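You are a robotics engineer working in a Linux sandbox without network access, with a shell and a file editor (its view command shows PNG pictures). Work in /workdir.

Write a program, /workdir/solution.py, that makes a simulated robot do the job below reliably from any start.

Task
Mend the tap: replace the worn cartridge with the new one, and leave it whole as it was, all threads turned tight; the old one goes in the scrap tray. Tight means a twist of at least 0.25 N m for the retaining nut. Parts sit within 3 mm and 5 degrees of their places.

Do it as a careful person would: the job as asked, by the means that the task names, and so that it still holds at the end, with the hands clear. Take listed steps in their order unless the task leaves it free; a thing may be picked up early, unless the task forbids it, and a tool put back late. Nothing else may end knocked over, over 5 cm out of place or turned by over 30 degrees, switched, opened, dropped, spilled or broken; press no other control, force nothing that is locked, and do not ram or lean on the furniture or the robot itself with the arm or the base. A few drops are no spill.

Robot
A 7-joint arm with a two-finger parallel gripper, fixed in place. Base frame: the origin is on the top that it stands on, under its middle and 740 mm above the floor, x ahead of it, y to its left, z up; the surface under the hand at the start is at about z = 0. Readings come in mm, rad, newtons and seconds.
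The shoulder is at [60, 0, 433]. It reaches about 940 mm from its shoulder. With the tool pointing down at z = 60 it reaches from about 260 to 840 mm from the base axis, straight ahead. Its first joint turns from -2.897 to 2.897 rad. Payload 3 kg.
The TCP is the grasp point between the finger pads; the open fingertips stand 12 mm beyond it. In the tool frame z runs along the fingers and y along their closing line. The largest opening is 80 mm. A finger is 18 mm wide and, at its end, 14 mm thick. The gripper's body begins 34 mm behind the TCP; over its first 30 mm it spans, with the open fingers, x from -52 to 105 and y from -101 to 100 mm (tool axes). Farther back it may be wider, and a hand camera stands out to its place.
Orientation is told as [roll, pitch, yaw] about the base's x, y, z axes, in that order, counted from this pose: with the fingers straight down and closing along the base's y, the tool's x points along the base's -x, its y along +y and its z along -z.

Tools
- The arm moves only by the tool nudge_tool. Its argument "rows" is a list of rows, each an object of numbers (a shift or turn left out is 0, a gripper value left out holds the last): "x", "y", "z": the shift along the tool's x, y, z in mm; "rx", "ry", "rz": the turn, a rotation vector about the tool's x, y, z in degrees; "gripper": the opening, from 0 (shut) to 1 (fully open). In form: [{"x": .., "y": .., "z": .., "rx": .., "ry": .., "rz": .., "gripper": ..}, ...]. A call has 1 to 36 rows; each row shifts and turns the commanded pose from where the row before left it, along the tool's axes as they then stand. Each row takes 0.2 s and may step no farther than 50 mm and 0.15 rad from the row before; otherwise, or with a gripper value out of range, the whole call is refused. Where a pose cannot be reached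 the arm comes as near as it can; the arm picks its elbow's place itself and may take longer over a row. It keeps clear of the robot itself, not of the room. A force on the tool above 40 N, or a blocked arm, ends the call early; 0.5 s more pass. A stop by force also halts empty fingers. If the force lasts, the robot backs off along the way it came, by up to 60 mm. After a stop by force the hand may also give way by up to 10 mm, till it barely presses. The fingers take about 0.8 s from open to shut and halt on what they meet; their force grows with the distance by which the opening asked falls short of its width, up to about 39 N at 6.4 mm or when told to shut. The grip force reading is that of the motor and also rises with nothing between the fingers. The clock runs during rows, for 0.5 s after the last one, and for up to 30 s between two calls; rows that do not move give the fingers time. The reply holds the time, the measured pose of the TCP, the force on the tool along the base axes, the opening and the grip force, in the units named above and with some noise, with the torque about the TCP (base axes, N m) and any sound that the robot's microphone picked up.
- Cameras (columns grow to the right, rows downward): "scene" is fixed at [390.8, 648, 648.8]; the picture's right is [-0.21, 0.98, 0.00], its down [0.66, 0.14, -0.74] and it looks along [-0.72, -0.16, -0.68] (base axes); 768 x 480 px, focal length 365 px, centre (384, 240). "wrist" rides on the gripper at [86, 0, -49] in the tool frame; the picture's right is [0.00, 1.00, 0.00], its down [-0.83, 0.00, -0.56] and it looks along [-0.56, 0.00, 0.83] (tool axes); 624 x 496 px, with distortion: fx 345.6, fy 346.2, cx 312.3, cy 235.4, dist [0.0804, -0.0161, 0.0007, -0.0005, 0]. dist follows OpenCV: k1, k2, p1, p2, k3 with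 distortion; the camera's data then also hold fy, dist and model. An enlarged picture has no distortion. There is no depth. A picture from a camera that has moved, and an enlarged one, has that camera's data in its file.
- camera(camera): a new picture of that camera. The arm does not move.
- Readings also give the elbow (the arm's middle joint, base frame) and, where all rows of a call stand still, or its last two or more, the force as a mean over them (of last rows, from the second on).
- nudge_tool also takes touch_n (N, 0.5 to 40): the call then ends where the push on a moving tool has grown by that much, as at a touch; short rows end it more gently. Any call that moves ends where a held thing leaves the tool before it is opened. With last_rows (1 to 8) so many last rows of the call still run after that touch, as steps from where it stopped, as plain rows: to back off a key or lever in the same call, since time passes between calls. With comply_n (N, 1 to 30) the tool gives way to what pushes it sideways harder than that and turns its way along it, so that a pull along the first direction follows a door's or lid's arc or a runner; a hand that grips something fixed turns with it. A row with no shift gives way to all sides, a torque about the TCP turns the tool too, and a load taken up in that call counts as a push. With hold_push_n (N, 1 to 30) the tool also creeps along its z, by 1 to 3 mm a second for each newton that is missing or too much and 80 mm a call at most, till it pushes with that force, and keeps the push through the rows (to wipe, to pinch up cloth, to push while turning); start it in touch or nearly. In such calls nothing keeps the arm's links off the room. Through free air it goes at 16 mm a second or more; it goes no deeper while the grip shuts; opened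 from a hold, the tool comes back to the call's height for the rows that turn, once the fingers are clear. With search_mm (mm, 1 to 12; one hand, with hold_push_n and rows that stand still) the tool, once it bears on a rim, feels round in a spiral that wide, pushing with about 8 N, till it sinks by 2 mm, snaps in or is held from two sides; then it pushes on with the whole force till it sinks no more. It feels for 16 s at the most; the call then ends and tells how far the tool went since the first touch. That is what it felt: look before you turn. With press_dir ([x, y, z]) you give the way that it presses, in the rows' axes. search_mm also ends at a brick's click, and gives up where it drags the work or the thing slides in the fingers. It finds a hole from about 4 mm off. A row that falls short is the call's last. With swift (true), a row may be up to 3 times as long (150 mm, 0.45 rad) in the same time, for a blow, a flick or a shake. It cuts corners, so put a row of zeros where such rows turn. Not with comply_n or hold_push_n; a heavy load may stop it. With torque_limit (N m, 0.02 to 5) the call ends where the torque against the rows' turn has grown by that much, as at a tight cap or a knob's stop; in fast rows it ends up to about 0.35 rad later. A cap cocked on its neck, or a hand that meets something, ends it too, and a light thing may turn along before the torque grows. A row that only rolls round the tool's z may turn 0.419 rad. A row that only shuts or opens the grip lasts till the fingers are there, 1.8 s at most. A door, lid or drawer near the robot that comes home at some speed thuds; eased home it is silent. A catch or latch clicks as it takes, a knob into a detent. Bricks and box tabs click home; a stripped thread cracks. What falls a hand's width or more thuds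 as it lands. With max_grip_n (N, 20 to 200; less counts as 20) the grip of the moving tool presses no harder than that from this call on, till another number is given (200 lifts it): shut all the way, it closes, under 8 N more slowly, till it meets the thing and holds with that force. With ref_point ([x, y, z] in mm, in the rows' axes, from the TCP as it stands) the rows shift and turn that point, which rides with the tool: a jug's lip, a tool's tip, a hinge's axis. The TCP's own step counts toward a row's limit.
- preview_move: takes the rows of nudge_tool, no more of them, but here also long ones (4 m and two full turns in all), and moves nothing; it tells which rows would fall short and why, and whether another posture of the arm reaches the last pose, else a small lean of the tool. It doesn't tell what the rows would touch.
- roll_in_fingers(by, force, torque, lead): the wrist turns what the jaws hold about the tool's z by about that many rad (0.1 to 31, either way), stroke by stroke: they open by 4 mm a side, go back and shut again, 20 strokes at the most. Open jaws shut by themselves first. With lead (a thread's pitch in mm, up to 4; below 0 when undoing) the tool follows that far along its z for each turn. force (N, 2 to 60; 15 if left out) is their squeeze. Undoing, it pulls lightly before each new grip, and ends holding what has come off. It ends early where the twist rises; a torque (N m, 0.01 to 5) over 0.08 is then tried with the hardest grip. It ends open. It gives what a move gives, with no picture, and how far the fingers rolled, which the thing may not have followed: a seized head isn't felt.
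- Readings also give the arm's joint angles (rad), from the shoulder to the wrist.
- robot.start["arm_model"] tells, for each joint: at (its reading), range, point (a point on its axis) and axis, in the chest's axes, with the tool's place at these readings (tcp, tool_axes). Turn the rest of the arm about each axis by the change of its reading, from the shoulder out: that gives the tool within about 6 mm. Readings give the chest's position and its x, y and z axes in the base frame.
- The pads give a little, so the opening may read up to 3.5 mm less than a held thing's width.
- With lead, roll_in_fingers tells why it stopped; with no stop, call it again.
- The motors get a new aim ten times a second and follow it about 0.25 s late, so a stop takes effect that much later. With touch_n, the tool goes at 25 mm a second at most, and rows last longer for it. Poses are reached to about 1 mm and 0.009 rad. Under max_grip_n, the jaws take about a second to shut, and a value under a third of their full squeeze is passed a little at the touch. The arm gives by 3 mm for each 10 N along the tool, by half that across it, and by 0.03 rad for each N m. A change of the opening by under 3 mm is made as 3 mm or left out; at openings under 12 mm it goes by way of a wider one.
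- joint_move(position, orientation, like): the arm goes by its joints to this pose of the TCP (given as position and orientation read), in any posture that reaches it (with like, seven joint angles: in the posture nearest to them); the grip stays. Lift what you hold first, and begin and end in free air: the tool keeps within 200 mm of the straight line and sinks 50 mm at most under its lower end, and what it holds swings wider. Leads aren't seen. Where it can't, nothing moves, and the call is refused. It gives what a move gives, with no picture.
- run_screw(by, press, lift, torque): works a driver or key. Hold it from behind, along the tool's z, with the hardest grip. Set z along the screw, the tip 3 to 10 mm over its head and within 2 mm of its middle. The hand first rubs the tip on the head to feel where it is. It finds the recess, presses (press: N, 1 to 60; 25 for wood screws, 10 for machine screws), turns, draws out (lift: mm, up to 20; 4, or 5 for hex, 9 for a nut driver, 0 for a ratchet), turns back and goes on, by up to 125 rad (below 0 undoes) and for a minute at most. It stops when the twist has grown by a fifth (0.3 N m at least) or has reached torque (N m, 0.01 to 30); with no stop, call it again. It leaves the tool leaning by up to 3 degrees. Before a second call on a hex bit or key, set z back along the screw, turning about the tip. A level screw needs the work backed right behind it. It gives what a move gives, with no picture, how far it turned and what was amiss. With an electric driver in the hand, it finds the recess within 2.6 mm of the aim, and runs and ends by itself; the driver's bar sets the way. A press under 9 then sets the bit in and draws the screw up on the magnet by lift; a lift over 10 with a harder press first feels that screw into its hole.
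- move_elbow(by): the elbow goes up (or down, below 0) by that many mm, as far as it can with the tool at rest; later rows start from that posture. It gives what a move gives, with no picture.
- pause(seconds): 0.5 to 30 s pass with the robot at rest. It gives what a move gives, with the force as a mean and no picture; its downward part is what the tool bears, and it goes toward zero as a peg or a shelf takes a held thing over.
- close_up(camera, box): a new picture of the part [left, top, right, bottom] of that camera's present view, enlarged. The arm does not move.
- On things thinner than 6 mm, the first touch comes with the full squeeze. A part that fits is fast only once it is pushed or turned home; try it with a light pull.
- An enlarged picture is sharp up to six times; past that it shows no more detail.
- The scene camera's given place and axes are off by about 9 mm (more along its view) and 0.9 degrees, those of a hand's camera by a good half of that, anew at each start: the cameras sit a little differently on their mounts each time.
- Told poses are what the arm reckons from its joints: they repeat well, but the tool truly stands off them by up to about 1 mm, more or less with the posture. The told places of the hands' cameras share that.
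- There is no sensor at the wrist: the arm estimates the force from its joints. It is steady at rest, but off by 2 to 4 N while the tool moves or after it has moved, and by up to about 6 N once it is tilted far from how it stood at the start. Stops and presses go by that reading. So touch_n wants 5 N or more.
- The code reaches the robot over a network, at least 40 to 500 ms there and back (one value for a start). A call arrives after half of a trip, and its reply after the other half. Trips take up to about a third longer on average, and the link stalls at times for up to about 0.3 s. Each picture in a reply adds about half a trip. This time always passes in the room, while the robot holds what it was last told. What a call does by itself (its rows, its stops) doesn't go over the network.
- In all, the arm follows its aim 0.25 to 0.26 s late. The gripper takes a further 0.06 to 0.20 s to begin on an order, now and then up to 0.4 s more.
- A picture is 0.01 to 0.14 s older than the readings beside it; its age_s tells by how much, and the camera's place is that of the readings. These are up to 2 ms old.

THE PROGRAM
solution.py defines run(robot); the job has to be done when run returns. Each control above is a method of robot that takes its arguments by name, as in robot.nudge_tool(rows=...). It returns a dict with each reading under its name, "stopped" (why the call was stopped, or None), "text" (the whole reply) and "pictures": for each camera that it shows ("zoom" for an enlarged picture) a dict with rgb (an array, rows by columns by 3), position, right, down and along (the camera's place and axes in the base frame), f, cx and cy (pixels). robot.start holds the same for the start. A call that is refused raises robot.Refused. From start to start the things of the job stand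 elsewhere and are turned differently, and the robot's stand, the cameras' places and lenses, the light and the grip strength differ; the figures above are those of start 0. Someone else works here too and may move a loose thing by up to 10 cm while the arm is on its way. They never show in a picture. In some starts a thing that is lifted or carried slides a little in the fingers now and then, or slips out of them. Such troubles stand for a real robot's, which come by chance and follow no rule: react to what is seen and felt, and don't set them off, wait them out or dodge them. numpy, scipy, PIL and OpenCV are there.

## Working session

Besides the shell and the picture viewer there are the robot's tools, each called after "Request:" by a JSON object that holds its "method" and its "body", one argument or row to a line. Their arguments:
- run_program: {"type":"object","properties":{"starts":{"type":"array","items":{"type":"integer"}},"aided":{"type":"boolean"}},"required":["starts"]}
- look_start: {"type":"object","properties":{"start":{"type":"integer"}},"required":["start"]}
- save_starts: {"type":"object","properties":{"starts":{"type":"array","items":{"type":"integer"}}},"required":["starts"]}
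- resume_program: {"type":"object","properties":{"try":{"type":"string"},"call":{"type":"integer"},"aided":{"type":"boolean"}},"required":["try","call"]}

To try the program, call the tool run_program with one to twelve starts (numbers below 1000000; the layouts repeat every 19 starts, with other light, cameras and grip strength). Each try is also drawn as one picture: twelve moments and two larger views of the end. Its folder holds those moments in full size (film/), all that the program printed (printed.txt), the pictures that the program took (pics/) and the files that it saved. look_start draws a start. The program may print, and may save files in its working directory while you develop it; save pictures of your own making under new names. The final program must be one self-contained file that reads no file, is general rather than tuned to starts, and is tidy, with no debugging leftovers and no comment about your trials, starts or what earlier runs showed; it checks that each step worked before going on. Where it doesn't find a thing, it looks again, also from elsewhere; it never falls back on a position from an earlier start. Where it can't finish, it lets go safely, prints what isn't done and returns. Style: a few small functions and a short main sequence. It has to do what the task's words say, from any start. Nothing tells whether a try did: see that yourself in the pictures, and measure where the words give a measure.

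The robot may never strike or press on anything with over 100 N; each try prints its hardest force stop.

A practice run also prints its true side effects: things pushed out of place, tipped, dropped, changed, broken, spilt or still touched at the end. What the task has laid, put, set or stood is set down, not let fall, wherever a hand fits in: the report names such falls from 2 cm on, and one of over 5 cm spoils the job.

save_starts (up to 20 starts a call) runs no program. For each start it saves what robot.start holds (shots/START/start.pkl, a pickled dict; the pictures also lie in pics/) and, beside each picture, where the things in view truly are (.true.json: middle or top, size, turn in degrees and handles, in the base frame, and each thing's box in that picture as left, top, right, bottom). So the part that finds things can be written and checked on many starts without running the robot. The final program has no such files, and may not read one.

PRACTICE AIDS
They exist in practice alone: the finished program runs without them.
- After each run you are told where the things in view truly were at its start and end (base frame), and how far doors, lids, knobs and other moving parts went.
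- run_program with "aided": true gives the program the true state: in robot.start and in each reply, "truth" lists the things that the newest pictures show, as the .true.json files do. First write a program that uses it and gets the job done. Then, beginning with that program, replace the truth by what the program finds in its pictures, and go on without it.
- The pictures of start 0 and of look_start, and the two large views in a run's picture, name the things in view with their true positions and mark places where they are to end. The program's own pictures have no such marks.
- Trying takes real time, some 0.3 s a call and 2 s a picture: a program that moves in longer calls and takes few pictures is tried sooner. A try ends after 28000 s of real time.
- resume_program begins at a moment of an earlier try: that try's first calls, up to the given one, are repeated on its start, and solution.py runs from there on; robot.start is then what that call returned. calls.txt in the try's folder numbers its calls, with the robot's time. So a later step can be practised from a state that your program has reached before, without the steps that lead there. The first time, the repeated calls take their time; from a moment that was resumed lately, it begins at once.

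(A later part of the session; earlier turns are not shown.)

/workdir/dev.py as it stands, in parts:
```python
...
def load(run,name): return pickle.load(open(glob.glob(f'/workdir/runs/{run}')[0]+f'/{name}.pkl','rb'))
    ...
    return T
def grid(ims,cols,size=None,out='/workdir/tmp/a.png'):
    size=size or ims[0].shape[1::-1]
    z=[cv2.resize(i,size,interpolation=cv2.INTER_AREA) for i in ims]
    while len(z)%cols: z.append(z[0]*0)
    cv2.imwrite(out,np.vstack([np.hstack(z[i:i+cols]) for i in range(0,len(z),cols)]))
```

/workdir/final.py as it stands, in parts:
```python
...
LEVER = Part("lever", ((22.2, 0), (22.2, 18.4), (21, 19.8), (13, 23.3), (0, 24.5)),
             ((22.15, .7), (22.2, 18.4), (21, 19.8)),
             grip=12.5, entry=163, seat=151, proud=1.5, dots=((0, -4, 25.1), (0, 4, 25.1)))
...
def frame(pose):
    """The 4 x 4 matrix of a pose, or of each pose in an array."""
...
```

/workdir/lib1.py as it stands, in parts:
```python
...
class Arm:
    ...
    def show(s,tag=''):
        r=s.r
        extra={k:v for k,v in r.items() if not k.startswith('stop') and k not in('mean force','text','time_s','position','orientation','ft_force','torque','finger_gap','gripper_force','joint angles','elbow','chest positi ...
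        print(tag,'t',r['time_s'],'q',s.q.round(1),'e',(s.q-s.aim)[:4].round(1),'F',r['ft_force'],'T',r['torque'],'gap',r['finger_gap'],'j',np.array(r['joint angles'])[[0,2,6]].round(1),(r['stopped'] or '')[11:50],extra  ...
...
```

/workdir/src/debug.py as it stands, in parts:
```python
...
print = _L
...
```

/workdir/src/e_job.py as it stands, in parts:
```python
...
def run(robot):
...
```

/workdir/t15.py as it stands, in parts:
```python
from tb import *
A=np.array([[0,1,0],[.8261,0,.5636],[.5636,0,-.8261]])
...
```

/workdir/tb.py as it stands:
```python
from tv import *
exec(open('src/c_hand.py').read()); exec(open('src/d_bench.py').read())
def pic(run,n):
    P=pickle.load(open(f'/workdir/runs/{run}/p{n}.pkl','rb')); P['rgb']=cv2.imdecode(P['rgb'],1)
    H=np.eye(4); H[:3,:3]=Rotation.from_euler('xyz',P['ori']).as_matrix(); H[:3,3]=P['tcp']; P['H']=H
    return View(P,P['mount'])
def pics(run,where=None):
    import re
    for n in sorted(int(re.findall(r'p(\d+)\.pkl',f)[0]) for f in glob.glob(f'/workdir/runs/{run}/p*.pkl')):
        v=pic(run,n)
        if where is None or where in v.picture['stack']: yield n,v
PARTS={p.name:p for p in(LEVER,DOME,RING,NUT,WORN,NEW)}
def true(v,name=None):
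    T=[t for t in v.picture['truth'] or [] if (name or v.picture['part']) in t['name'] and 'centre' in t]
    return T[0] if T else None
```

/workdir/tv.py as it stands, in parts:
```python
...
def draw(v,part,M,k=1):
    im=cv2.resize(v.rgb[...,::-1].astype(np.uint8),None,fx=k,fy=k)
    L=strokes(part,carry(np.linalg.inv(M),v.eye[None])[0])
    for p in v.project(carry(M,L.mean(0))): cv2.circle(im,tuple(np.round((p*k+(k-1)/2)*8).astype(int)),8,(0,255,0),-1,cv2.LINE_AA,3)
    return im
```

```bash
cd /workdir && ./lg 025_start34 570 680 190 | grep -v -E "^ *[0-9.]+ [><] (measure|let_go|watch)" | head -120
```

```text
 570.7 #323 nudge_1 [300.9 603.7 206.3 111.2 -0. -0.3] F [1.3, 1.5, -0.6] Tz 0.19 gap 55.2 q3 0.1 
 572.6 #324 nudge_1 {'touch_n': 8} [300.5 603.2 178.6 111.3 -0.6 -0.4] F [2.1, 0.6, -1.0] Tz 0.04 gap 55.2 q3 0.1 
 572.6 #325 pic | dome [301.0, 603.0, 171.0] y-135 t1 z148.0
 572.6 < fit(pic325, dome, M[300.21 602.58 147.75 134.65 -0.19 -0.22]) = (M[300.22 602.36 147.79 134.65 -0.36 -0.21], 3.73)
 574.9 #326 nudge_3 {'touch_n': 8} [300.5 602.9 172.8 111.8 -0.1 -0.2] F [1.4, 0.5, -0.8] Tz 0.09 gap 55.2 q3 0.1 
 576.0 #327 nudge_2 {'touch_n': 8} [300.6 603.4 169.8 111.8 -0.1 -0.3] F [0.8, 0.1, -1.2] Tz 0.0 gap 55.2 q3 0.1 
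 582.5 #328 nudge_30 {'touch_n': 5} [300.7 604. 135.6 111.8 -0.1 -0.2] F [0.4, 1.5, 0.3] Tz 0.17 gap 55.2 q3 0.1 STOP 29: touch
 582.5 dome (0, 0, 0) -0.2939002313472372 [0.09 0.73]
 582.5 > press_home(dome)
 583.8 #329 nudge_2 [300.7 603.9 135.6 111.3 -0.1 -0.2] F [0.3, 1.5, -0.3] Tz 0.09 gap 72.2 q3 0.1 
 585.0 #330 nudge_2 [300.1 602.6 175.2 111.3 -0.1 -0.2] F [1.9, 0.8, -0.7] Tz -0.09 gap 72.2 q3 0.1 
 586.5 #331 nudge_2 [300.3 602.8 175.4 111.3 -0.1 -0.2] F [1.9, 0.8, -0.5] Tz -0.1 gap 30.4 q3 0.1 
 587.5 #332 nudge_1 [300.2 603.2 168.2 111.3 -0.1 -0.2] F [1.8, -0.2, 0.7] Tz 0.03 gap 30.4 q3 0.1 
 592.0 #333 nudge_21 {'touch_n': 27} [300.4 604. 160.7 111.4 -0.3 0. ] F [1.5, 0.7, 1.6] Tz 0.03 gap 30.4 q3 0.1 STOP 19: touch
 592.0 dome snap -1.3232687166666608
 593.6 #334 nudge_4 [300.9 603. 236.3 111.4 -0.3 0. ] F [1.1, 0.5, 0.6] Tz 0.01 gap 30.4 q3 0.2 
 593.6 > height_on_tap(dome)
 594.5 #335 nudge_1 [300.4 603.5 235.9 113.3 -0.2 -0. ] F [1.4, 0.4, 0.5] Tz -0.02 gap 30.4 q3 0.2 
 594.5 #336 pic | dome [301.0, 604.0, 126.0] y-135 t0 z104.0
 594.5 < fit(pic336, dome, M[300.15 602.87 104. 134.89 -0. -0. ]) = (M[300.39 602.85 103.86 134.89 -0. 0. ], 3.98)
 594.5 < height_on_tap = -0.14
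 594.5 HEIGHT dome -0.1352607061975135
 594.5 > do(lever)
 594.5 > pick_up(lever)
 594.5 > locate(lever)
 597.3 #337 nudge_7 [ 83. 530.3 236.5 87.7 0.2 -0.3] F [1.1, 1.3, -0.2] Tz 0.02 gap 30.4 q3 0.2 
 597.3 #338 pic
 597.3 > sight_standing(lever, [ 85. 570. 0. 102.88 -0. -0. ])
 597.3 #339 pic
 597.3 < find_dots(pic339, [ 85. 570. 25.1], 120) = [[ 89.39 567.92 25.1 ]
 597.3 #340 pic
 597.3 < fit(pic340, lever, M[ 85.37 566.92 0. 104.05 -0. -0. ]) = (M[ 85.31 566.79 0. 108.11 -0. 0. ], 2.34)
 597.3 < sight_standing = [ 85.31 566.79 0. 108.11 -0. 0. ]
 597.3 < locate = [ 85.31 566.79 0. 108.11 -0. 0. ]
 597.3 > lift(lever, [ 85.31 566.79 0. 108.11 -0. 0. ], 12.50, 108.11)
 597.3 > hover(lever, [ 85.31 566.79 12.5 108.11 -0. -0. ])
 600.5 #341 nudge_2 [ 83.5 530.4 236.2 87.8 0.1 -0.1] F [1.0, 1.3, -0.3] Tz 0.06 gap 62.3 q3 0.2 
 601.8 #342 nudge_3 [ 86. 567.3 236.1 108.1 -0.2 -0.1] F [1.3, -0.4, 0.4] Tz 0.06 gap 62.3 q3 0.2 
 603.7 #343 nudge_6 [ 85.2 568.3 51. 107.9 -0.1 -0.1] F [2.3, -0.1, 1.2] Tz 0.08 gap 62.3 q3 0.1 
 603.7 #344 pic
 603.7 < fit(pic344, lever, M[ 85.31 566.79 0. 108.11 -0. 0. ]) = (M[ 84.95 567.63 0. 103.03 -0. 0. ], 2.84)
 603.7 > grasp(lever, M[ 84.95 567.63 0. 103.03 -0. 0. ], [ 84.95 567.63 12.5 108.11 -0. -0. ])
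 606.8 #345 nudge_1 {'touch_n': 10} [ 84.4 567.7 16.4 107.9 -0.1 -0.1] F [1.6, 0.9, 1.3] Tz 0.07 gap 62.3 q3 0.1 
 607.7 #346 nudge_1 {'touch_n': 10} [ 84.2 568.5 14.4 108.2 -0.1 0.2] F [0.1, 0.9, 0.1] Tz 0.12 gap 62.3 q3 0.1 
 609.8 #347 nudge_2 [ 84.4 568.2 14. 108.2 -0.1 0.2] F [0.2, 1.0, 0.2] Tz 0.13 gap 44.4 q3 0.1 
 609.8 < grasp = M[ 0.53 0. -12.38 -5.15 -0.23 -0. ]
 612.3 #348 nudge_9 [ 84.5 567.8 236.4 108.2 -0.2 0.2] F [1.5, 0.3, -0.5] Tz 0.06 gap 44.4 q3 0.3 
 612.3 #349 pic | lever [79.0, 598.0, 238.0] y-169 t0 z222.0
 612.3 < fit(pic349, lever, M[ 84.24 567.18 222.46 103.11 -0.12 0.01]) = (M[ 83.78 568.73 221.73 101.57 0.95 -0.18], 2.72)
 612.3 < lift = M[ 2.15 -0.05 -13.11 -6.68 -0.75 -0.96]
 612.3 < pick_up = M[ 2.15 -0.05 -13.11 -6.68 -0.75 -0.96]
 612.3 > insert(lever, M[ 2.15 -0.05 -13.11 -6.68 -0.75 -0.96])
 615.4 #350 nudge_7 [302. 603.1 236. 141.4 -0.3 -0.8] F [0.3, 1.3, 0.4] Tz 0.08 gap 44.4 q3 0.3 
 615.4 #351 pic | lever [282.0, 624.0, 237.0] y-136 t1 z221.0
 615.4 < fit(pic351, lever, M[300.87 603.12 221.5 134.71 0.79 -0.57]) = (M[300.33 603.32 221.59 135.22 1.65 1.04], 2.39)
 617.4 #352 nudge_2 [301.6 602.8 190. 141.3 -1.7 -2.3] F [1.2, 0.5, -0.3] Tz 0.01 gap 44.4 q3 0.2 
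 618.3 #353 nudge_1 {'touch_n': 8} [301.5 602.7 189.6 141.3 -1.7 -2.3] F [1.2, 0.5, -0.5] Tz 0.0 gap 44.4 q3 0.2 
 618.3 #354 pic | lever [281.0, 624.0, 190.0] y-136 t3 z172.0
 618.3 < fit(pic354, lever, M[300.08 603.15 174.94 135.14 0.35 -0.33]) = (M[300.72 602.64 175.17 134.98 -0.3 -1.05], 2.57)
 620.5 #355 nudge_3 {'touch_n': 8} [300.8 603.8 184.2 141.3 -1.3 -1.4] F [1.2, 0.4, 0.4] Tz 0.14 gap 44.4 q3 0.2 
 621.6 #356 nudge_2 {'touch_n': 8} [301. 603.2 180.3 141.3 -0.9 -1.3] F [1.1, 1.8, -0.1] Tz 0.07 gap 44.4 q3 0.2 
 623.5 #357 nudge_15 {'touch_n': 5} [300.4 604.2 177.8 141.3 -0.8 -1.2] F [0.4, 1.7, 0.6] Tz 0.0 gap 44.4 q3 0.2 STOP 6: touch
 623.5 lever (0, 0, 0) 10.953642715832927 [-0.83 1.17]
 624.9 #358 nudge_3 [301.1 603.3 188.9 141.3 -0.8 -1.2] F [1.9, 0.9, -0.2] Tz -0.04 gap 44.4 q3 0.2 
 625.8 #359 nudge_1 {'touch_n': 8} [301. 602.2 189.1 141.3 -1.5 -1.4] F [1.8, 0.6, -0.6] Tz 0.05 gap 44.4 q3 0.2 
 625.8 #360 pic | lever [281.0, 624.0, 190.0] y-136 t2 z173.0
 625.8 < fit(pic360, lever, M[299.91 601.88 174.89 135. -0.07 -0.18]) = (M[299.41 602.2 174.63 134.96 0.11 -0.01], 2.57)
 627.9 #361 nudge_2 {'touch_n': 8} [302.3 602.5 184.7 141.3 -1.4 -1.3] F [1.7, 0.7, -0.1] Tz 0.17 gap 44.4 q3 0.2 
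 629.2 #362 nudge_3 {'touch_n': 8} [302.5 602.6 180.5 141.3 -1.4 -1.3] F [0.9, 0.5, -0.3] Tz 0.09 gap 44.4 q3 0.2 
 630.5 #363 nudge_15 {'touch_n': 5} [302.6 602.8 180. 141.3 -1.4 -1.3] F [1.2, 0.6, 0.9] Tz 0.07 gap 44.4 q3 0.2 STOP 3: touch
 630.5 lever (0, 0, 0) 12.959728080719344 [ 0.95 -0.01]
 631.7 #364 nudge_2 [302.2 602.5 189.2 141.3 -1.4 -1.3] F [1.4, 1.0, -1.6] Tz 0.07 gap 44.4 q3 0.2 
 632.6 #365 nudge_1 {'touch_n': 8} [302.2 603.3 189.3 142.9 -1.3 -1.9] F [0.9, 1.6, -1.8] Tz 0.07 gap 44.4 q3 0.2 
 632.6 #366 pic | lever [281.0, 624.0, 190.0] y-134 t2 z172.0
 632.6 < fit(pic366, lever, M[300.31 603.34 174.93 136.5 0.17 -0.54]) = (M[300.81 603.03 175.21 136.67 -0.05 -0.72], 2.58)
 634.9 #367 nudge_3 {'touch_n': 8} [302. 602.9 183.9 142.8 -0.9 -1.8] F [1.0, 1.4, -0.5] Tz 0.07 gap 44.4 q3 0.2 
 636.0 #368 nudge_2 {'touch_n': 8} [302.2 603.1 180.7 142.8 -0.9 -1.4] F [1.4, 0.8, -0.4] Tz 0.1 gap 44.4 q3 0.2 
 637.8 #369 nudge_15 {'touch_n': 5} [301.4 604.1 178.4 142.8 -0.9 -1.4] F [1.0, 1.8, 0.7] Tz 0.09 gap 44.4 q3 0.2 STOP 5: touch
 637.8 lever (1, 0, 2) 11.684468463565764 [0.05 1.11]
 639.1 #370 nudge_3 [302.3 603.4 190. 142.8 -0.9 -1.4] F [3.4, 0.8, -0.7] Tz -0.02 gap 44.4 q3 0.2 
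 640.3 #371 nudge_1 {'touch_n': 8} [300.5 602. 189.1 139.2 -1. -1.4] F [3.3, 1.7, -0.4] Tz 0.02 gap 44.4 q3 0.2 
 640.3 #372 pic | lever [281.0, 624.0, 190.0] y-138 t2 z173.0
 640.3 < fit(pic372, lever, M[298.82 601.82 174.83 133.08 0.3 -0.25]) = (M[298.41 602.18 174.62 132.46 0.69 -0.01], 2.58)
 642.3 #373 nudge_2 {'touch_n': 8} [300.7 602.3 184.3 139.8 -1.5 -1.5] F [3.5, 1.7, -0.2] Tz -0.03 gap 44.4 q3 0.2 
 643.4 #374 nudge_2 {'touch_n': 8} [301.1 602.1 180.8 139.8 -1.5 -1.5] F [2.6, 1.3, -0.2] Tz 0.0 gap 44.4 q3 0.2 
 644.7 #375 nudge_15 {'touch_n': 5} [300.9 602.5 179.5 139.8 -1.5 -1.5] F [1.2, 2.1, -0.4] Tz 0.05 gap 44.4 q3 0.2 STOP 3: touch
 644.7 lever (-1, 0, -2) 12.599805111960052 [-1.04 -0.28]
 645.9 #376 nudge_2 [301. 601.8 189.7 139.8 -1.6 -1.4] F [1.5, 1.0, -1.3] Tz -0.1 gap 44.4 q3 0.2 
 646.8 #377 nudge_1 {'touch_n': 8} [301.6 603.6 188.9 139.8 -1.5 -2. ] F [0.9, 1.1, -1.1] Tz 0.03 gap 44.4 q3 0.2 
 646.8 #378 pic | lever [282.0, 626.0, 190.0] y-137 t3 z172.0
 646.8 < fit(pic378, lever, M[300.2 603.77 175.39 132.98 0.24 -0.62]) = (M[300.32 603.67 175.42 133.08 0.16 -0.75], 2.65)
 648.6 #379 nudge_2 {'touch_n': 8} [302.1 603.9 184.7 139.8 -1.5 -2. ] F [1.4, 0.0, -0.1] Tz 0.0 gap 44.4 q3 0.2 
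 649.9 #380 nudge_3 {'touch_n': 8} [301.6 603.9 181.2 139.8 -1.1 -1.5] F [2.1, 0.1, 0.6] Tz 0.05 gap 44.4 q3 0.2 
 651.6 #381 nudge_15 {'touch_n': 5} [301.3 604.1 178.6 139.8 -1.1 -1.5] F [1.2, 0.0, 1.6] Tz 0.1 gap 44.4 q3 0.2 STOP 5: touch
 651.6 lever (0, 1, -2) 12.04932247377809 [-0.55 1.35]
 653.0 #382 nudge_3 [301.6 603.7 189.1 139.7 -1.1 -1.4] F [1.8, 1.5, -0.5] Tz -0.03 gap 44.4 q3 0.2 
 653.9 #383 nudge_1 {'touch_n': 8} [302.9 601.9 188.6 143.5 -1.5 -1.6] F [1.7, 1.4, -0.3] Tz -0.02 gap 44.4 q3 0.2 
 653.9 #384 pic | lever [282.0, 623.0, 189.0] y-134 t2 z172.0
 653.9 < fit(pic384, lever, M[301.24 601.94 174.26 136.77 0.02 -0.25]) = (M[301.14 601.96 174.2 136.99 -0.13 -0.24], 2.73)
 655.9 #385 nudge_2 {'touch_n': 8} [302. 601.8 184.1 143.5 -1. -1.6] F [2.0, 1.1, -0.1] Tz 0.04 gap 44.4 q3 0.2 
 657.0 #386 nudge_2 {'touch_n': 8} [302.1 601.7 180.7 143.5 -1. -1.6] F [1.4, 1.1, 0.2] Tz 0.04 gap 44.4 q3 0.2 
 658.3 #387 nudge_15 {'touch_n': 5} [302. 601.8 179.7 143.5 -1. -1.6] F [1.5, 1.4, 1.3] Tz 0.07 gap 44.4 q3 0.2 STOP 3: touch
 658.3 lever (0, -1, 2) 13.062816253135964 [ 0.04 -0.99]
 659.4 #388 nudge_2 [301.9 601.4 189.2 143.5 -1. -1.6] F [1.7, 0.8, -1.5] Tz -0.06 gap 44.4 q3 0.2 
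 660.4 #389 nudge_1 {'touch_n': 8} [301.9 602.9 188.6 145. -1.5 -1.6] F [0.8, 0.6, -1.6] Tz 0.03 gap 44.4 q3 0.2 
 660.4 #390 pic | lever [280.0, 623.0, 189.0] y-132 t2 z172.0
 660.4 < fit(pic390, lever, M[300.2 602.41 174.31 138.47 -0.16 -0.29]) = (M[300.85 602.09 174.65 138.7 -0.31 -0.54], 2.47)
 662.3 #391 nudge_3 {'touch_n': 8} [301.7 603.7 184.3 145. -1. -1.6] F [1.0, 1.2, -0.5] Tz 0.15 gap 44.4 q3 0.2 
 663.7 #392 nudge_3 {'touch_n': 8} [301.3 603.5 179.6 145. -1. -1.6] F [1.1, 1.1, -0.3] Tz 0.04 gap 44.4 q3 0.2 
 665.4 #393 nudge_15 {'touch_n': 5} [300.7 604.3 178. 144.9 -1.1 -1.5] F [0.5, 2.0, 1.5] Tz -0.07 gap 44.4 q3 0.2 STOP 5: touch
 665.4 lever (0, 0, 4) 11.773818958181977 [-0.51 1.02]
 666.8 #394 nudge_3 [301.4 603.2 188.7 144.9 -1.1 -1.5] F [2.1, 1.4, -0.8] Tz -0.06 gap 44.4 q3 0.2 
 667.9 #395 nudge_2 {'touch_n': 8} [301.7 603. 188.9 137.6 -1.1 -0.9] F [1.4, 1.8, -1.3] Tz 0.0 gap 44.4 q3 0.2 
 667.9 #396 pic | lever [283.0, 626.0, 190.0] y-139 t1 z173.0
 667.9 < fit(pic396, lever, M[300.42 602.47 174.7 131.37 0.29 0.02]) = (M[299.91 602.73 174.46 131.18 0.54 0.35], 2.56)
 669.8 #397 nudge_2 {'touch_n': 8} [301.4 601.8 183.6 137.2 -1. -1.5] F [1.2, 2.0, -0.8] Tz 0.03 gap 44.4 q3 0.2 
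 671.0 #398 nudge_2 {'touch_n': 8} [301.6 603.3 179.9 137.5 -1.4 -1.5] F [1.4, 1.3, -1.4] Tz 0.06 gap 44.4 q3 0.2 
 672.8 #399 nudge_15 {'touch_n': 5} [300.8 603. 179.2 137.5 -1.4 -1.5] F [-0.1, 2.4, 0.0] Tz 0.06 gap 44.4 q3 0.2 STOP 5: touch
 672.8 lever (0, 0, -4) 12.384468558843395 [-0.91 -0.03]
 674.1 #400 nudge_3 [302. 602.6 188.8 137.5 -1.4 -1.5] F [2.2, 1.3, -2.5] Tz -0.12 gap 44.4 q3 0.2 
```

```bash
cd /workdir
cat > show.py <<'E'
import sys,pickle,cv2,numpy as np
# show.py cols width run:n run:n ...
cols,w=int(sys.argv[1]),int(sys.argv[2]); ims=[]; run=None
for a in sys.argv[3:]:
    if ':' in a: run,a=a.split(':')
    P=pickle.load(open(f'/workdir/runs/{run}/p{a}.pkl','rb'))
    im=cv2.cvtColor(cv2.imdecode(P['rgb'],1),cv2.COLOR_RGB2BGR)
    im=cv2.resize(im,(w,int(w*.8)),interpolation=cv2.INTER_AREA); cv2.putText(im,f'{run[4:]}:{a}',(4,14),0,.5,(0,255,255),1); ims.append(im)
while len(ims)%cols: ims.append(ims[0]*0)
cv2.imwrite('/workdir/tmp/a.png',np.vstack([np.hstack(ims[i:i+cols]) for i in range(0,len(ims),cols)]))
E
grep -n "fit(.*lever" runs/025_start33/log.txt | head -4 | cut -c1-200; python3 show.py 3 600 025_start34:340 344 349 025_start33:$(grep -m1 "fit(.*lever" runs/025_start33/log.txt | sed 's/.*pic\([0-9]*\).*/\1/') 025_start22:44 024_start19:20
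```

```text
83:  70.0     < fit(pic44, lever, M[384.61 -75.29 222.65  61.56  -0.57   0.2 ]) = (M[384.69 -75.24 222.77  66.13  -2.36   0.83], 1.72)
110:  91.4      < fit(pic57, lever, M[385.44 -74.94   0.    61.56  -0.     0.  ]) = (M[385.47 -74.8    0.    61.57  -0.     0.  ], 3.23)
119:  99.0     < fit(pic61, lever, M[385.47 -74.8    0.    61.57  -0.     0.  ]) = (M[385.78 -75.06   0.    62.34  -0.     0.  ], 3.54)
128: 107.5      < fit(pic66, lever, M[385.93 -74.19 221.53  62.21  -0.2   -0.21]) = (M[385.77 -74.51 222.01  64.59  -0.93   0.01], 1.65)
```

View /workdir/tmp/a.png

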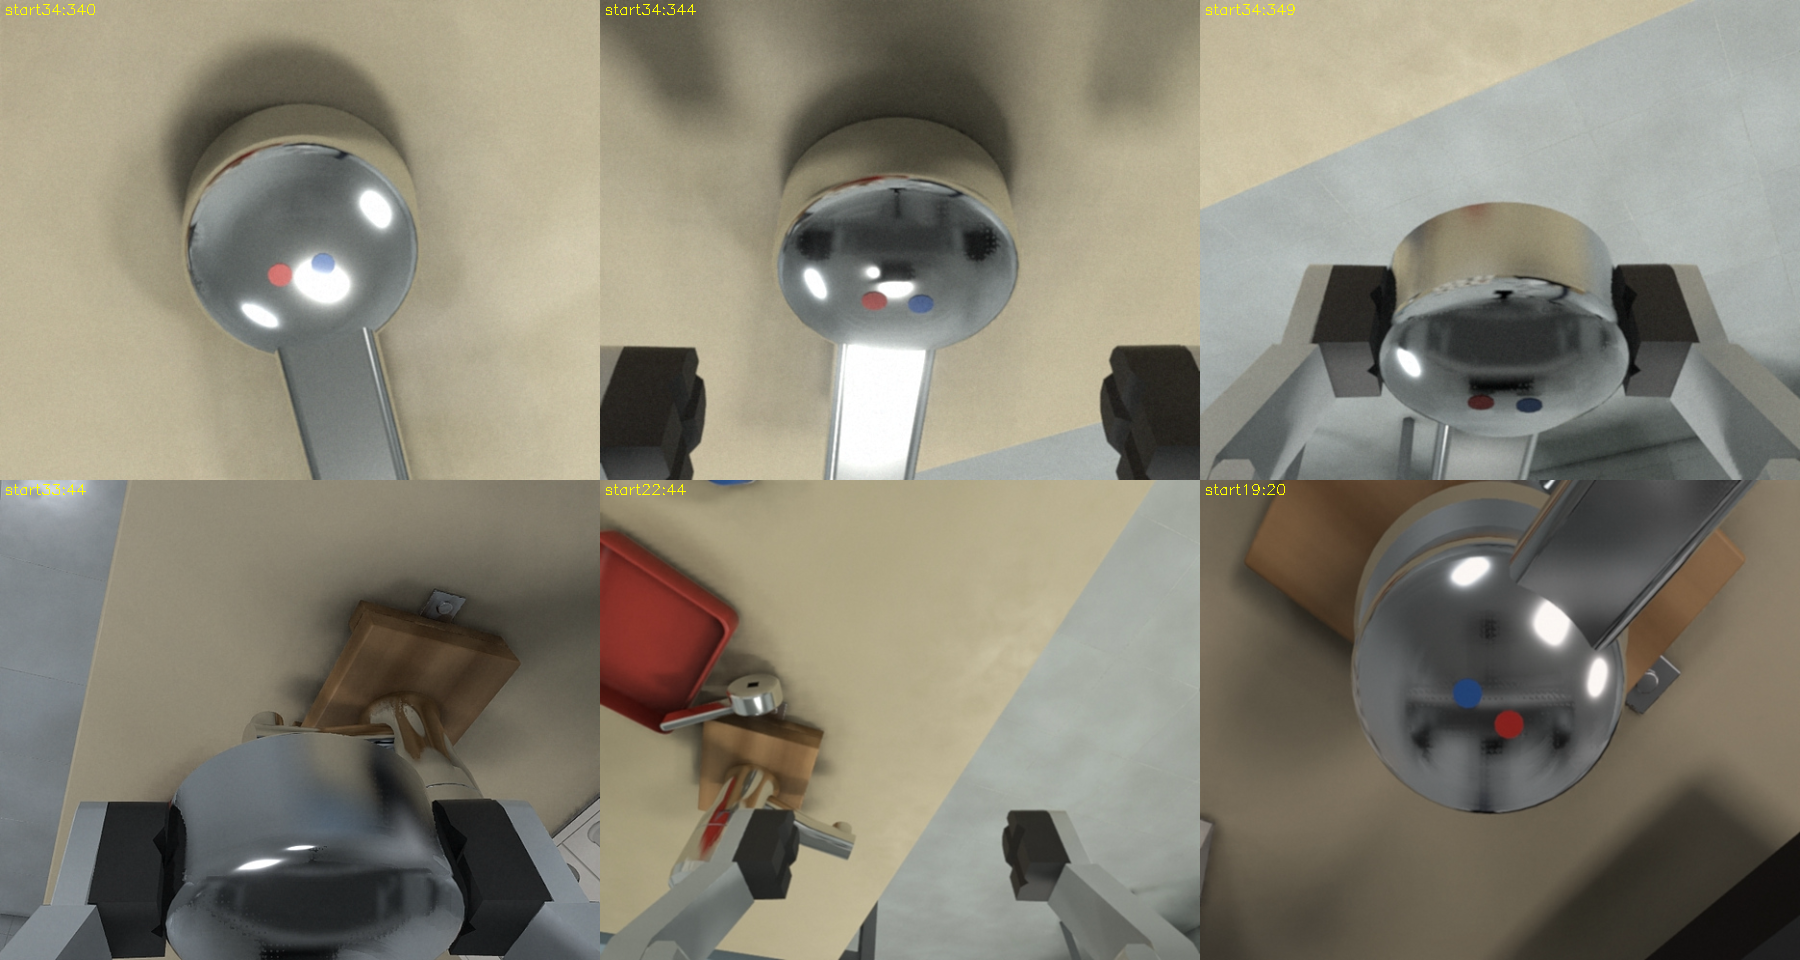

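```bash
cd /workdir && cat tv.py; cat > tl.py <<'E'
from tb import *
import re
def nums(s): return np.array([float(x) for x in re.findall(r'-?\d+\.?\d*(?:e-?\d+)?',s)])
def fits(run,name=None):
    """(n, part name, guess pose, result pose, score, time) of each logged fit"""
    out=[]
    for l in open(f'runs/{run}/log.txt'):
        m=re.search(r'fit\(pic(\d+), ([a-z ]+), M\[(.*?)\]\) = \(M\[(.*?)\], (.*?)\)',l)
        if m and (name is None or name in m[2]): out.append((int(m[1]),m[2],nums(m[3]),nums(m[4]),float(m[5]),float(l.split()[0])))
    return out
def tap(run):
    for l in open(f'runs/{run}/log.txt'):
        if '< calibrate' in l: return nums(l.split('=')[1])
def mount(run):
    return [v for n,v in pics(run,'survey')][0].picture['mount']
RUNS=sorted(os.path.basename(r) for r in glob.glob('runs/02[45]_*'))
E
sed -i 's/^from tb import \*/from tb import *\nimport os/' tl.py
cat > t16.py <<'E'
from tl import *
ims=[]
for run in RUNS[:9]:
    F=fits(run,'lever')
    if not F or F[0][2][2]<200: continue
    n,_,g,r,s,t=F[0]; v=pic(run,n); print(run,n,(r-g).round(2),s)
    ims.append(cv2.resize(draw(v,LEVER,frame(g)),(624,496)))
while len(ims)%3: ims.append(ims[0]*0)
cv2.imwrite('tmp/a.png',np.vstack([np.hstack(ims[i:i+3]) for i in range(0,len(ims),3)][:2]))
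E
python3 t16.py
```

```text
from dev import *
import time
exec(open('src/a_head.py').read()); exec(open('src/b_vision.py').read())
def mount(s):
    m=np.load(f'/workdir/tmp/m{s}.npy')[:6].copy(); m[:3]+=.9*np.array([0,.564,.826]); return m
def draw(v,part,M,k=1):
    im=cv2.resize(v.rgb[...,::-1].astype(np.uint8),None,fx=k,fy=k)
    L=strokes(part,carry(np.linalg.inv(M),v.eye[None])[0])
    for p in v.project(carry(M,L.mean(0))): cv2.circle(im,tuple(np.round((p*k+(k-1)/2)*8).astype(int)),8,(0,255,0),-1,cv2.LINE_AA,3)
    return im
024_start19 43 [-0.29  0.83 -0.64 -2.17  0.64 -0.95] 3.04
024_start21 45 [ 2.67  0.45 -0.76  0.51  0.44 -2.81] 2.77
025_start20 43 [ 0.85  1.31 -0.98 -1.05  0.43 -0.99] 2.86
025_start23 45 [ 2.51  0.72 -0.98  0.84  1.02 -2.34] 2.68
025_start25 44 [ 1.53 -0.31 -1.06 -0.18 -0.29 -1.23] 2.66
025_start27 44 [ 2.12 -0.65 -0.7  -0.32 -0.48 -2.07] 3.03
025_start29 49 [ 1.15  0.38 -0.12  1.26  0.94 -0.8 ] 2.72
```

View /workdir/tmp/a.png

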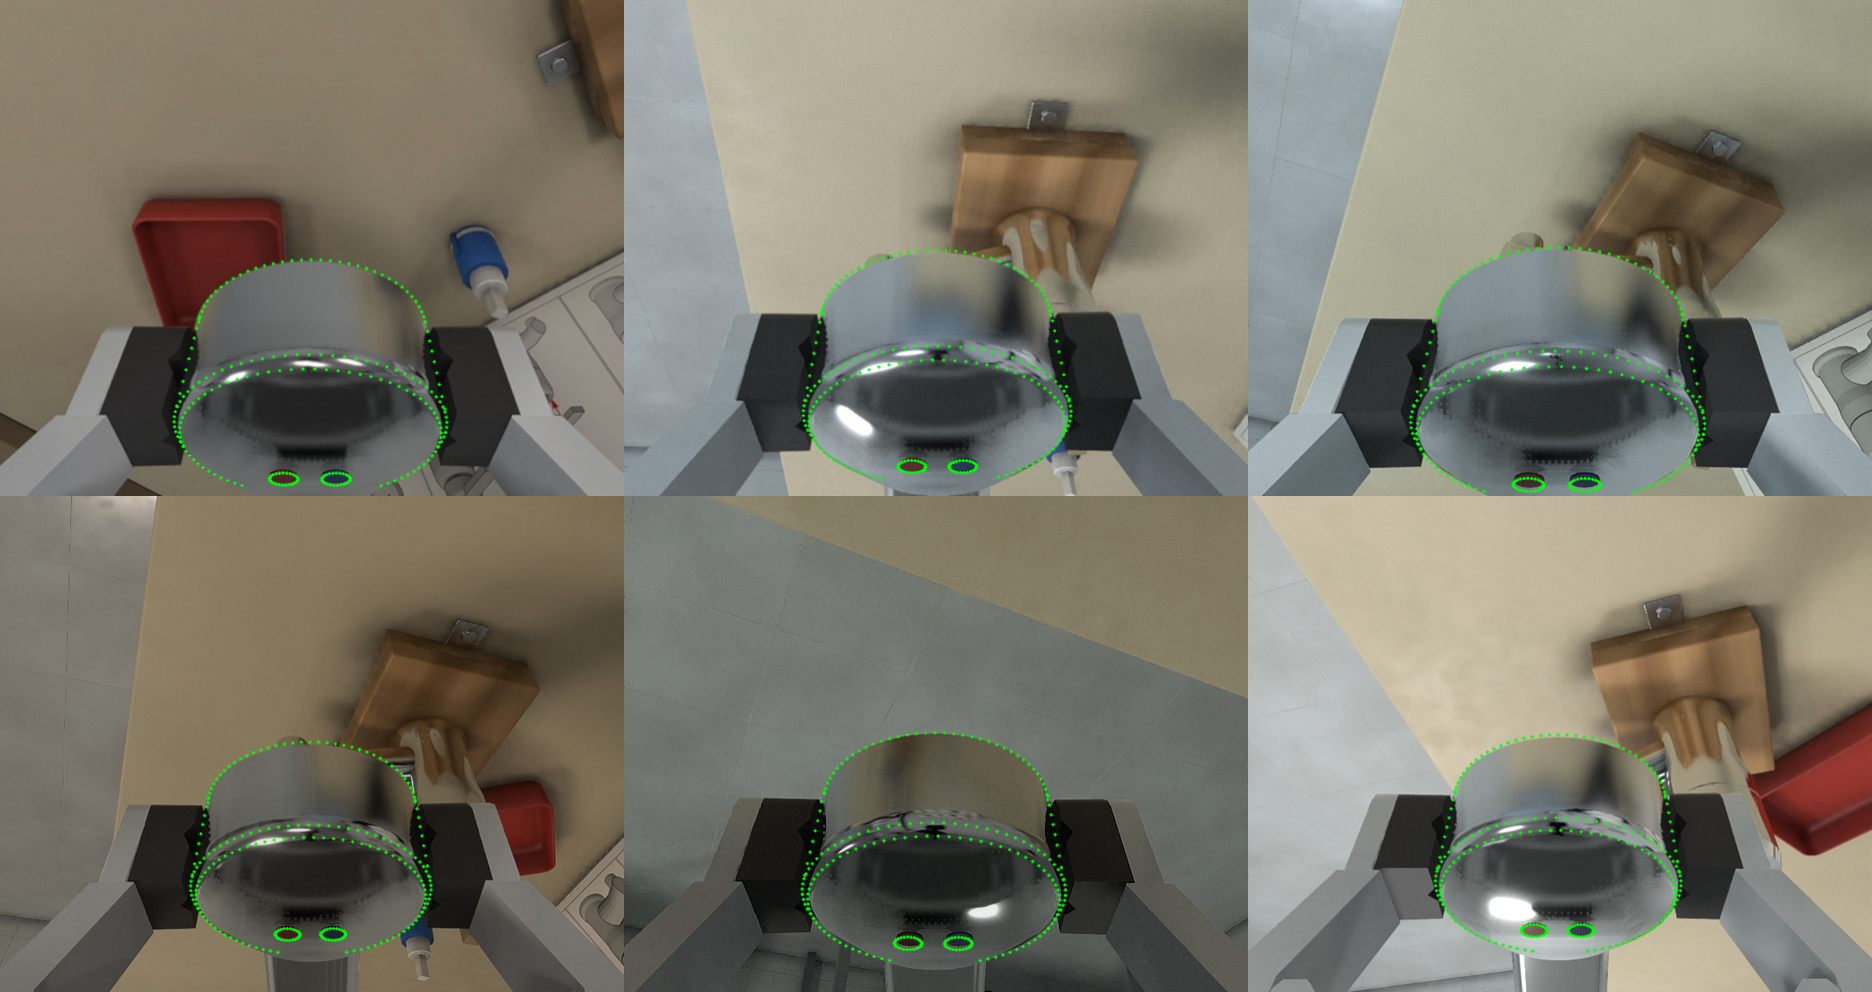

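```bash
cd /workdir && ./lg 025_start34 340 356 190 | grep -E "pic|fit|TROUB"; grep "pic.*nut" runs/025_start34/log.txt | sed 's/|.*| nut/| nut/' | cut -c1-100 | head -8;  echo; ./lg 025_start20 810 827 190| grep -E "pic|fit|TROUB"; ./lg 025_start20 110 115 190| grep -E "pic|fit|TROUB"
python3 - <<'E'
import re,glob
# any truth jumps of resting things between pictures
for f in sorted(glob.glob('/workdir/runs/02[1245]_*/log.txt')):
    last={}
    for l in open(f):
        for m in re.finditer(r'\| (\w+) \[(.*?)\] y(\S+) t(\S+) z(\S+)',l):
            p=[float(x) for x in m[2].split(',')]
            if m[1]=='tray':
                if 'tray' in last and max(abs(a-b) for a,b in zip(p,last['tray']))>3: print(f[14:25],l[:8],'tray',last['tray'],p)
                last['tray']=p
E
```

```text
 341.0 #192 pic | cartridge [300.0, 605.0, 129.0] y-134 t0 z92.0
 341.0 < fit(pic192, new cartridge, M[300.15 602.87 92. 134.89 -0. -0. ]) = (M[299.86 603.22 91.97 134.05 -0. 0. ], 2.63)
 341.0 > pick_up(nut)
 345.5 #194 pic
 345.5 #195 pic
 345.5 #196 pic
 345.5 < fit(pic196, nut, M[-95. 420. 0. 176.88 -0. 0. ]) = (M[-94.51 419.24 0. 176.88 -0. 0. ], 5.16)
 355.1 #201 pic | nut [-43.0, 367.0, 14.0] y-89 t0 z0.0
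 355.1 < fit(pic201, nut, M[-94.51 419.24 0. 176.88 -0. 0. ]) = (M[-93.85 420.25 0. 176.88 -0. 0. ], -0.01)
 355.1 TROUBLE the nut has been moved
 244.2    #139 pic | nut [-94.0, 421.0, 225.0] y-88 t2 z210.0 | cartridge [301.0, 605.0, 129.0] y-13
 244.2     #140 pic | nut [-94.0, 421.0, 225.0] y-89 t2 z210.0
 244.2     < fit(pic140, retaining nut, M[-94.52 419.79 210.26 176.8    0.19   0.32]) = (M[-94.81 42
 277.2    #157 pic | nut [-94.0, 421.0, 14.0] y-89 t0 z0.0 | cartridge [195.0, 447.0, 231.0] y-128 t
 341.0   > pick_up(retaining nut)
 345.5      < fit(pic196, retaining nut, M[-95.   420.     0.   176.88  -0.     0.  ]) = (M[-94.51 4
 355.1     #201 pic | nut [-43.0, 367.0, 14.0] y-89 t0 z0.0
 355.1     < fit(pic201, retaining nut, M[-94.51 419.24   0.   176.88  -0.     0.  ]) = (M[-93.85 42

 816.4 #520 pic | ring [405.0, 174.0, 140.0] y-72 t0 z136.0
 816.4 < fit(pic520, ring, M[404.62 174.45 136. -45.11 0. 0. ]) = (M[404.43 173.48 137.26 -45.11 -0. 0. ], 3.00)
 816.4 > pick_up(dome)
 819.1 #522 pic
 819.1 #523 pic
 819.1 #524 pic
 819.1 < fit(pic524, dome, M[642. 180. 0. 5.2 -0. 0. ]) = (M[640.49 179.38 0. 5.2 -0. 0. ], 3.96)
 826.4 #528 pic | dome [585.0, 167.0, 22.0] y95 t0 z0.0
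 826.4 < fit(pic528, dome, M[640.49 179.38 0. 5.2 -0. 0. ]) = (M[641.23 179.18 0. 5.2 -0. 0. ], 0.14)
 826.4 TROUBLE the dome has been moved
 114.4 #75 pic | ring [370.0, -120.0, 228.0] y27 t0 z223.0 | dome [642.0, 179.0, 22.0] y95 t0 z0.0
 114.4 < patches((pic75), blue) = ([615. 470.])
 114.4 #76 pic
 114.4 < fit(pic76, ring, M[ 368.43 -119.46 223.04 -63.54 -0.07 0.33]) = (M[ 368.52 -119.62 214.72 -63.53 -1.72 1.41], 1.69)
 114.4 TROUBLE the ring sits askew in the fingers
025_start22   69.1   tray [436.0, 302.0, 14.0] [440.0, 299.0, 14.0]
```

```bash
cd /workdir && grep "fit(.*ring" runs/025_start34/log.txt | cut -c1-190; python3 show.py 3 600 025_start20:76 520 025_start34:$(grep "fit(.*ring" runs/025_start34/log.txt | sed 's/.*pic\([0-9]*\).*/\1/' | sed -n '2,3p' | tr '\n' ' ') 025_start30:147 148
```

```text
 128.7     < fit(pic81, limiter ring, M[-34.83 495.65 221.97 137.06  -0.2    0.01]) = (M[-35.13 495.87 221.38 137.06   0.02   0.06], 3.85)
 512.5      < fit(pic286, limiter ring, M[-35.   495.     0.   137.01  -0.     0.  ]) = (M[-34.73 494.48   0.   137.01  -0.     0.  ], 4.24)
 519.7     < fit(pic290, limiter ring, M[-34.73 494.48   0.   137.01  -0.     0.  ]) = (M[-35.08 494.83   0.   137.01  -0.     0.  ], 4.25)
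 527.2      < fit(pic295, limiter ring, M[-34.75 494.76 221.86 137.07  -0.1    0.  ]) = (M[-34.72 494.44 221.85 137.07   0.02   0.07], 3.75)
 531.0     < fit(pic297, limiter ring, M[300.54 601.68 221.16 134.94  -0.     0.09]) = (M[300.54 601.69 221.16 134.94  -0.01   0.07], 3.70)
 534.4     < fit(pic300, limiter ring, M[299.79 601.92 156.87 134.95  -0.06   0.11]) = (M[299.91 601.83 156.95 134.95  -0.1   -0.01], 3.32)
 545.4    < fit(pic307, limiter ring, M[300.15 602.87 136.   134.89  -0.    -0.  ]) = (M[300.42 603.   137.07 134.89  -0.     0.  ], 3.58)Traceback (most recent call last):
  File "/workdir/show.py", line 6, in <module>
    P=pickle.load(open(f'/workdir/runs/{run}/p{a}.pkl','rb'))
                  ~~~~^^^^^^^^^^^^^^^^^^^^^^^^^^^^^^^^^^^^^^
FileNotFoundError: [Errno 2] No such file or directory: '/workdir/runs/025_start30/p147.pkl'
```

View /workdir/tmp/a.png

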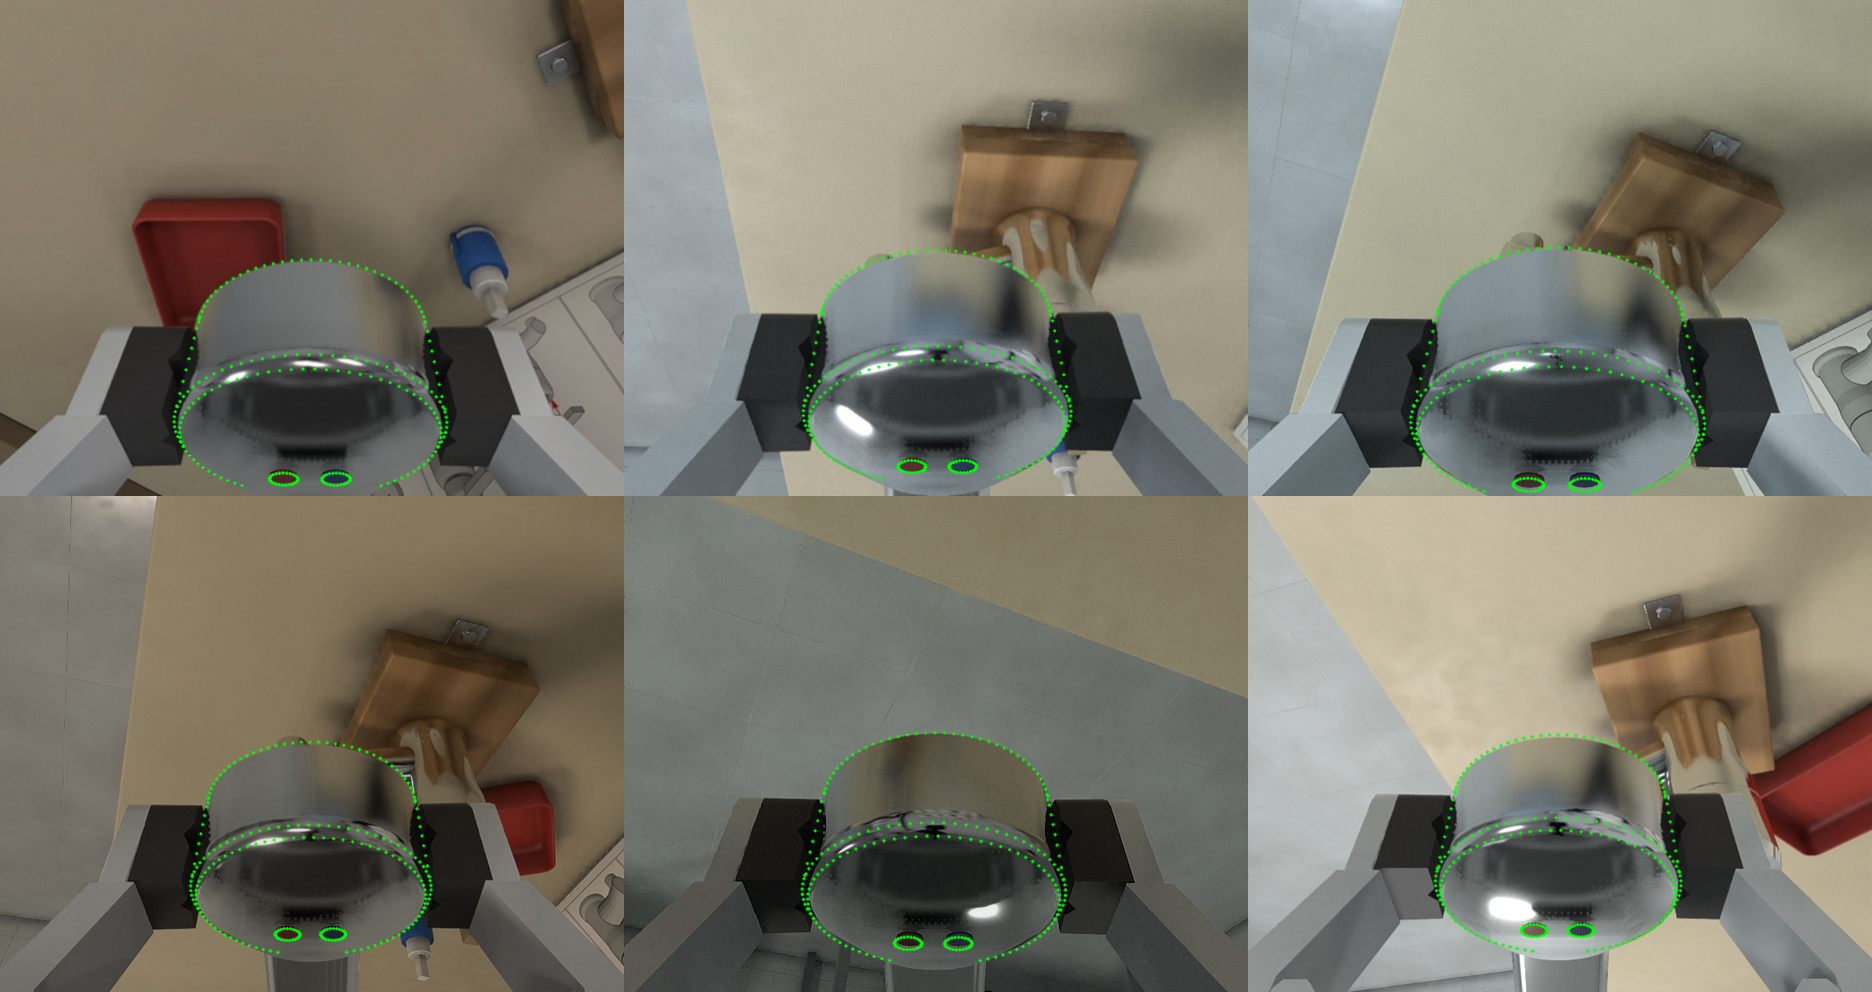

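```bash
cd /workdir && ./lg 025_start30 250 260 120 | grep pic | head -3; python3 show.py 3 600 025_start20:76 520 025_start34:290 295 307 025_start30:$(./lg 025_start30 250 260 120 | grep -m1 " pic" | sed 's/.*#\([0-9]*\) pic.*/\1/')
```

```text
 253.1 #148 pic | cartridge [329.0, 250.0, 146.0] y56 t18 z105.0
 253.1 < fit(pic148, worn cartridge, M[336.03 244.42 92. -44.98 0. 0. ]) = (M[335.71 244.01 91.67 -45.7 -0. 0. ], 0.70)
 253.1 > pick_up(worn cartridge)
```

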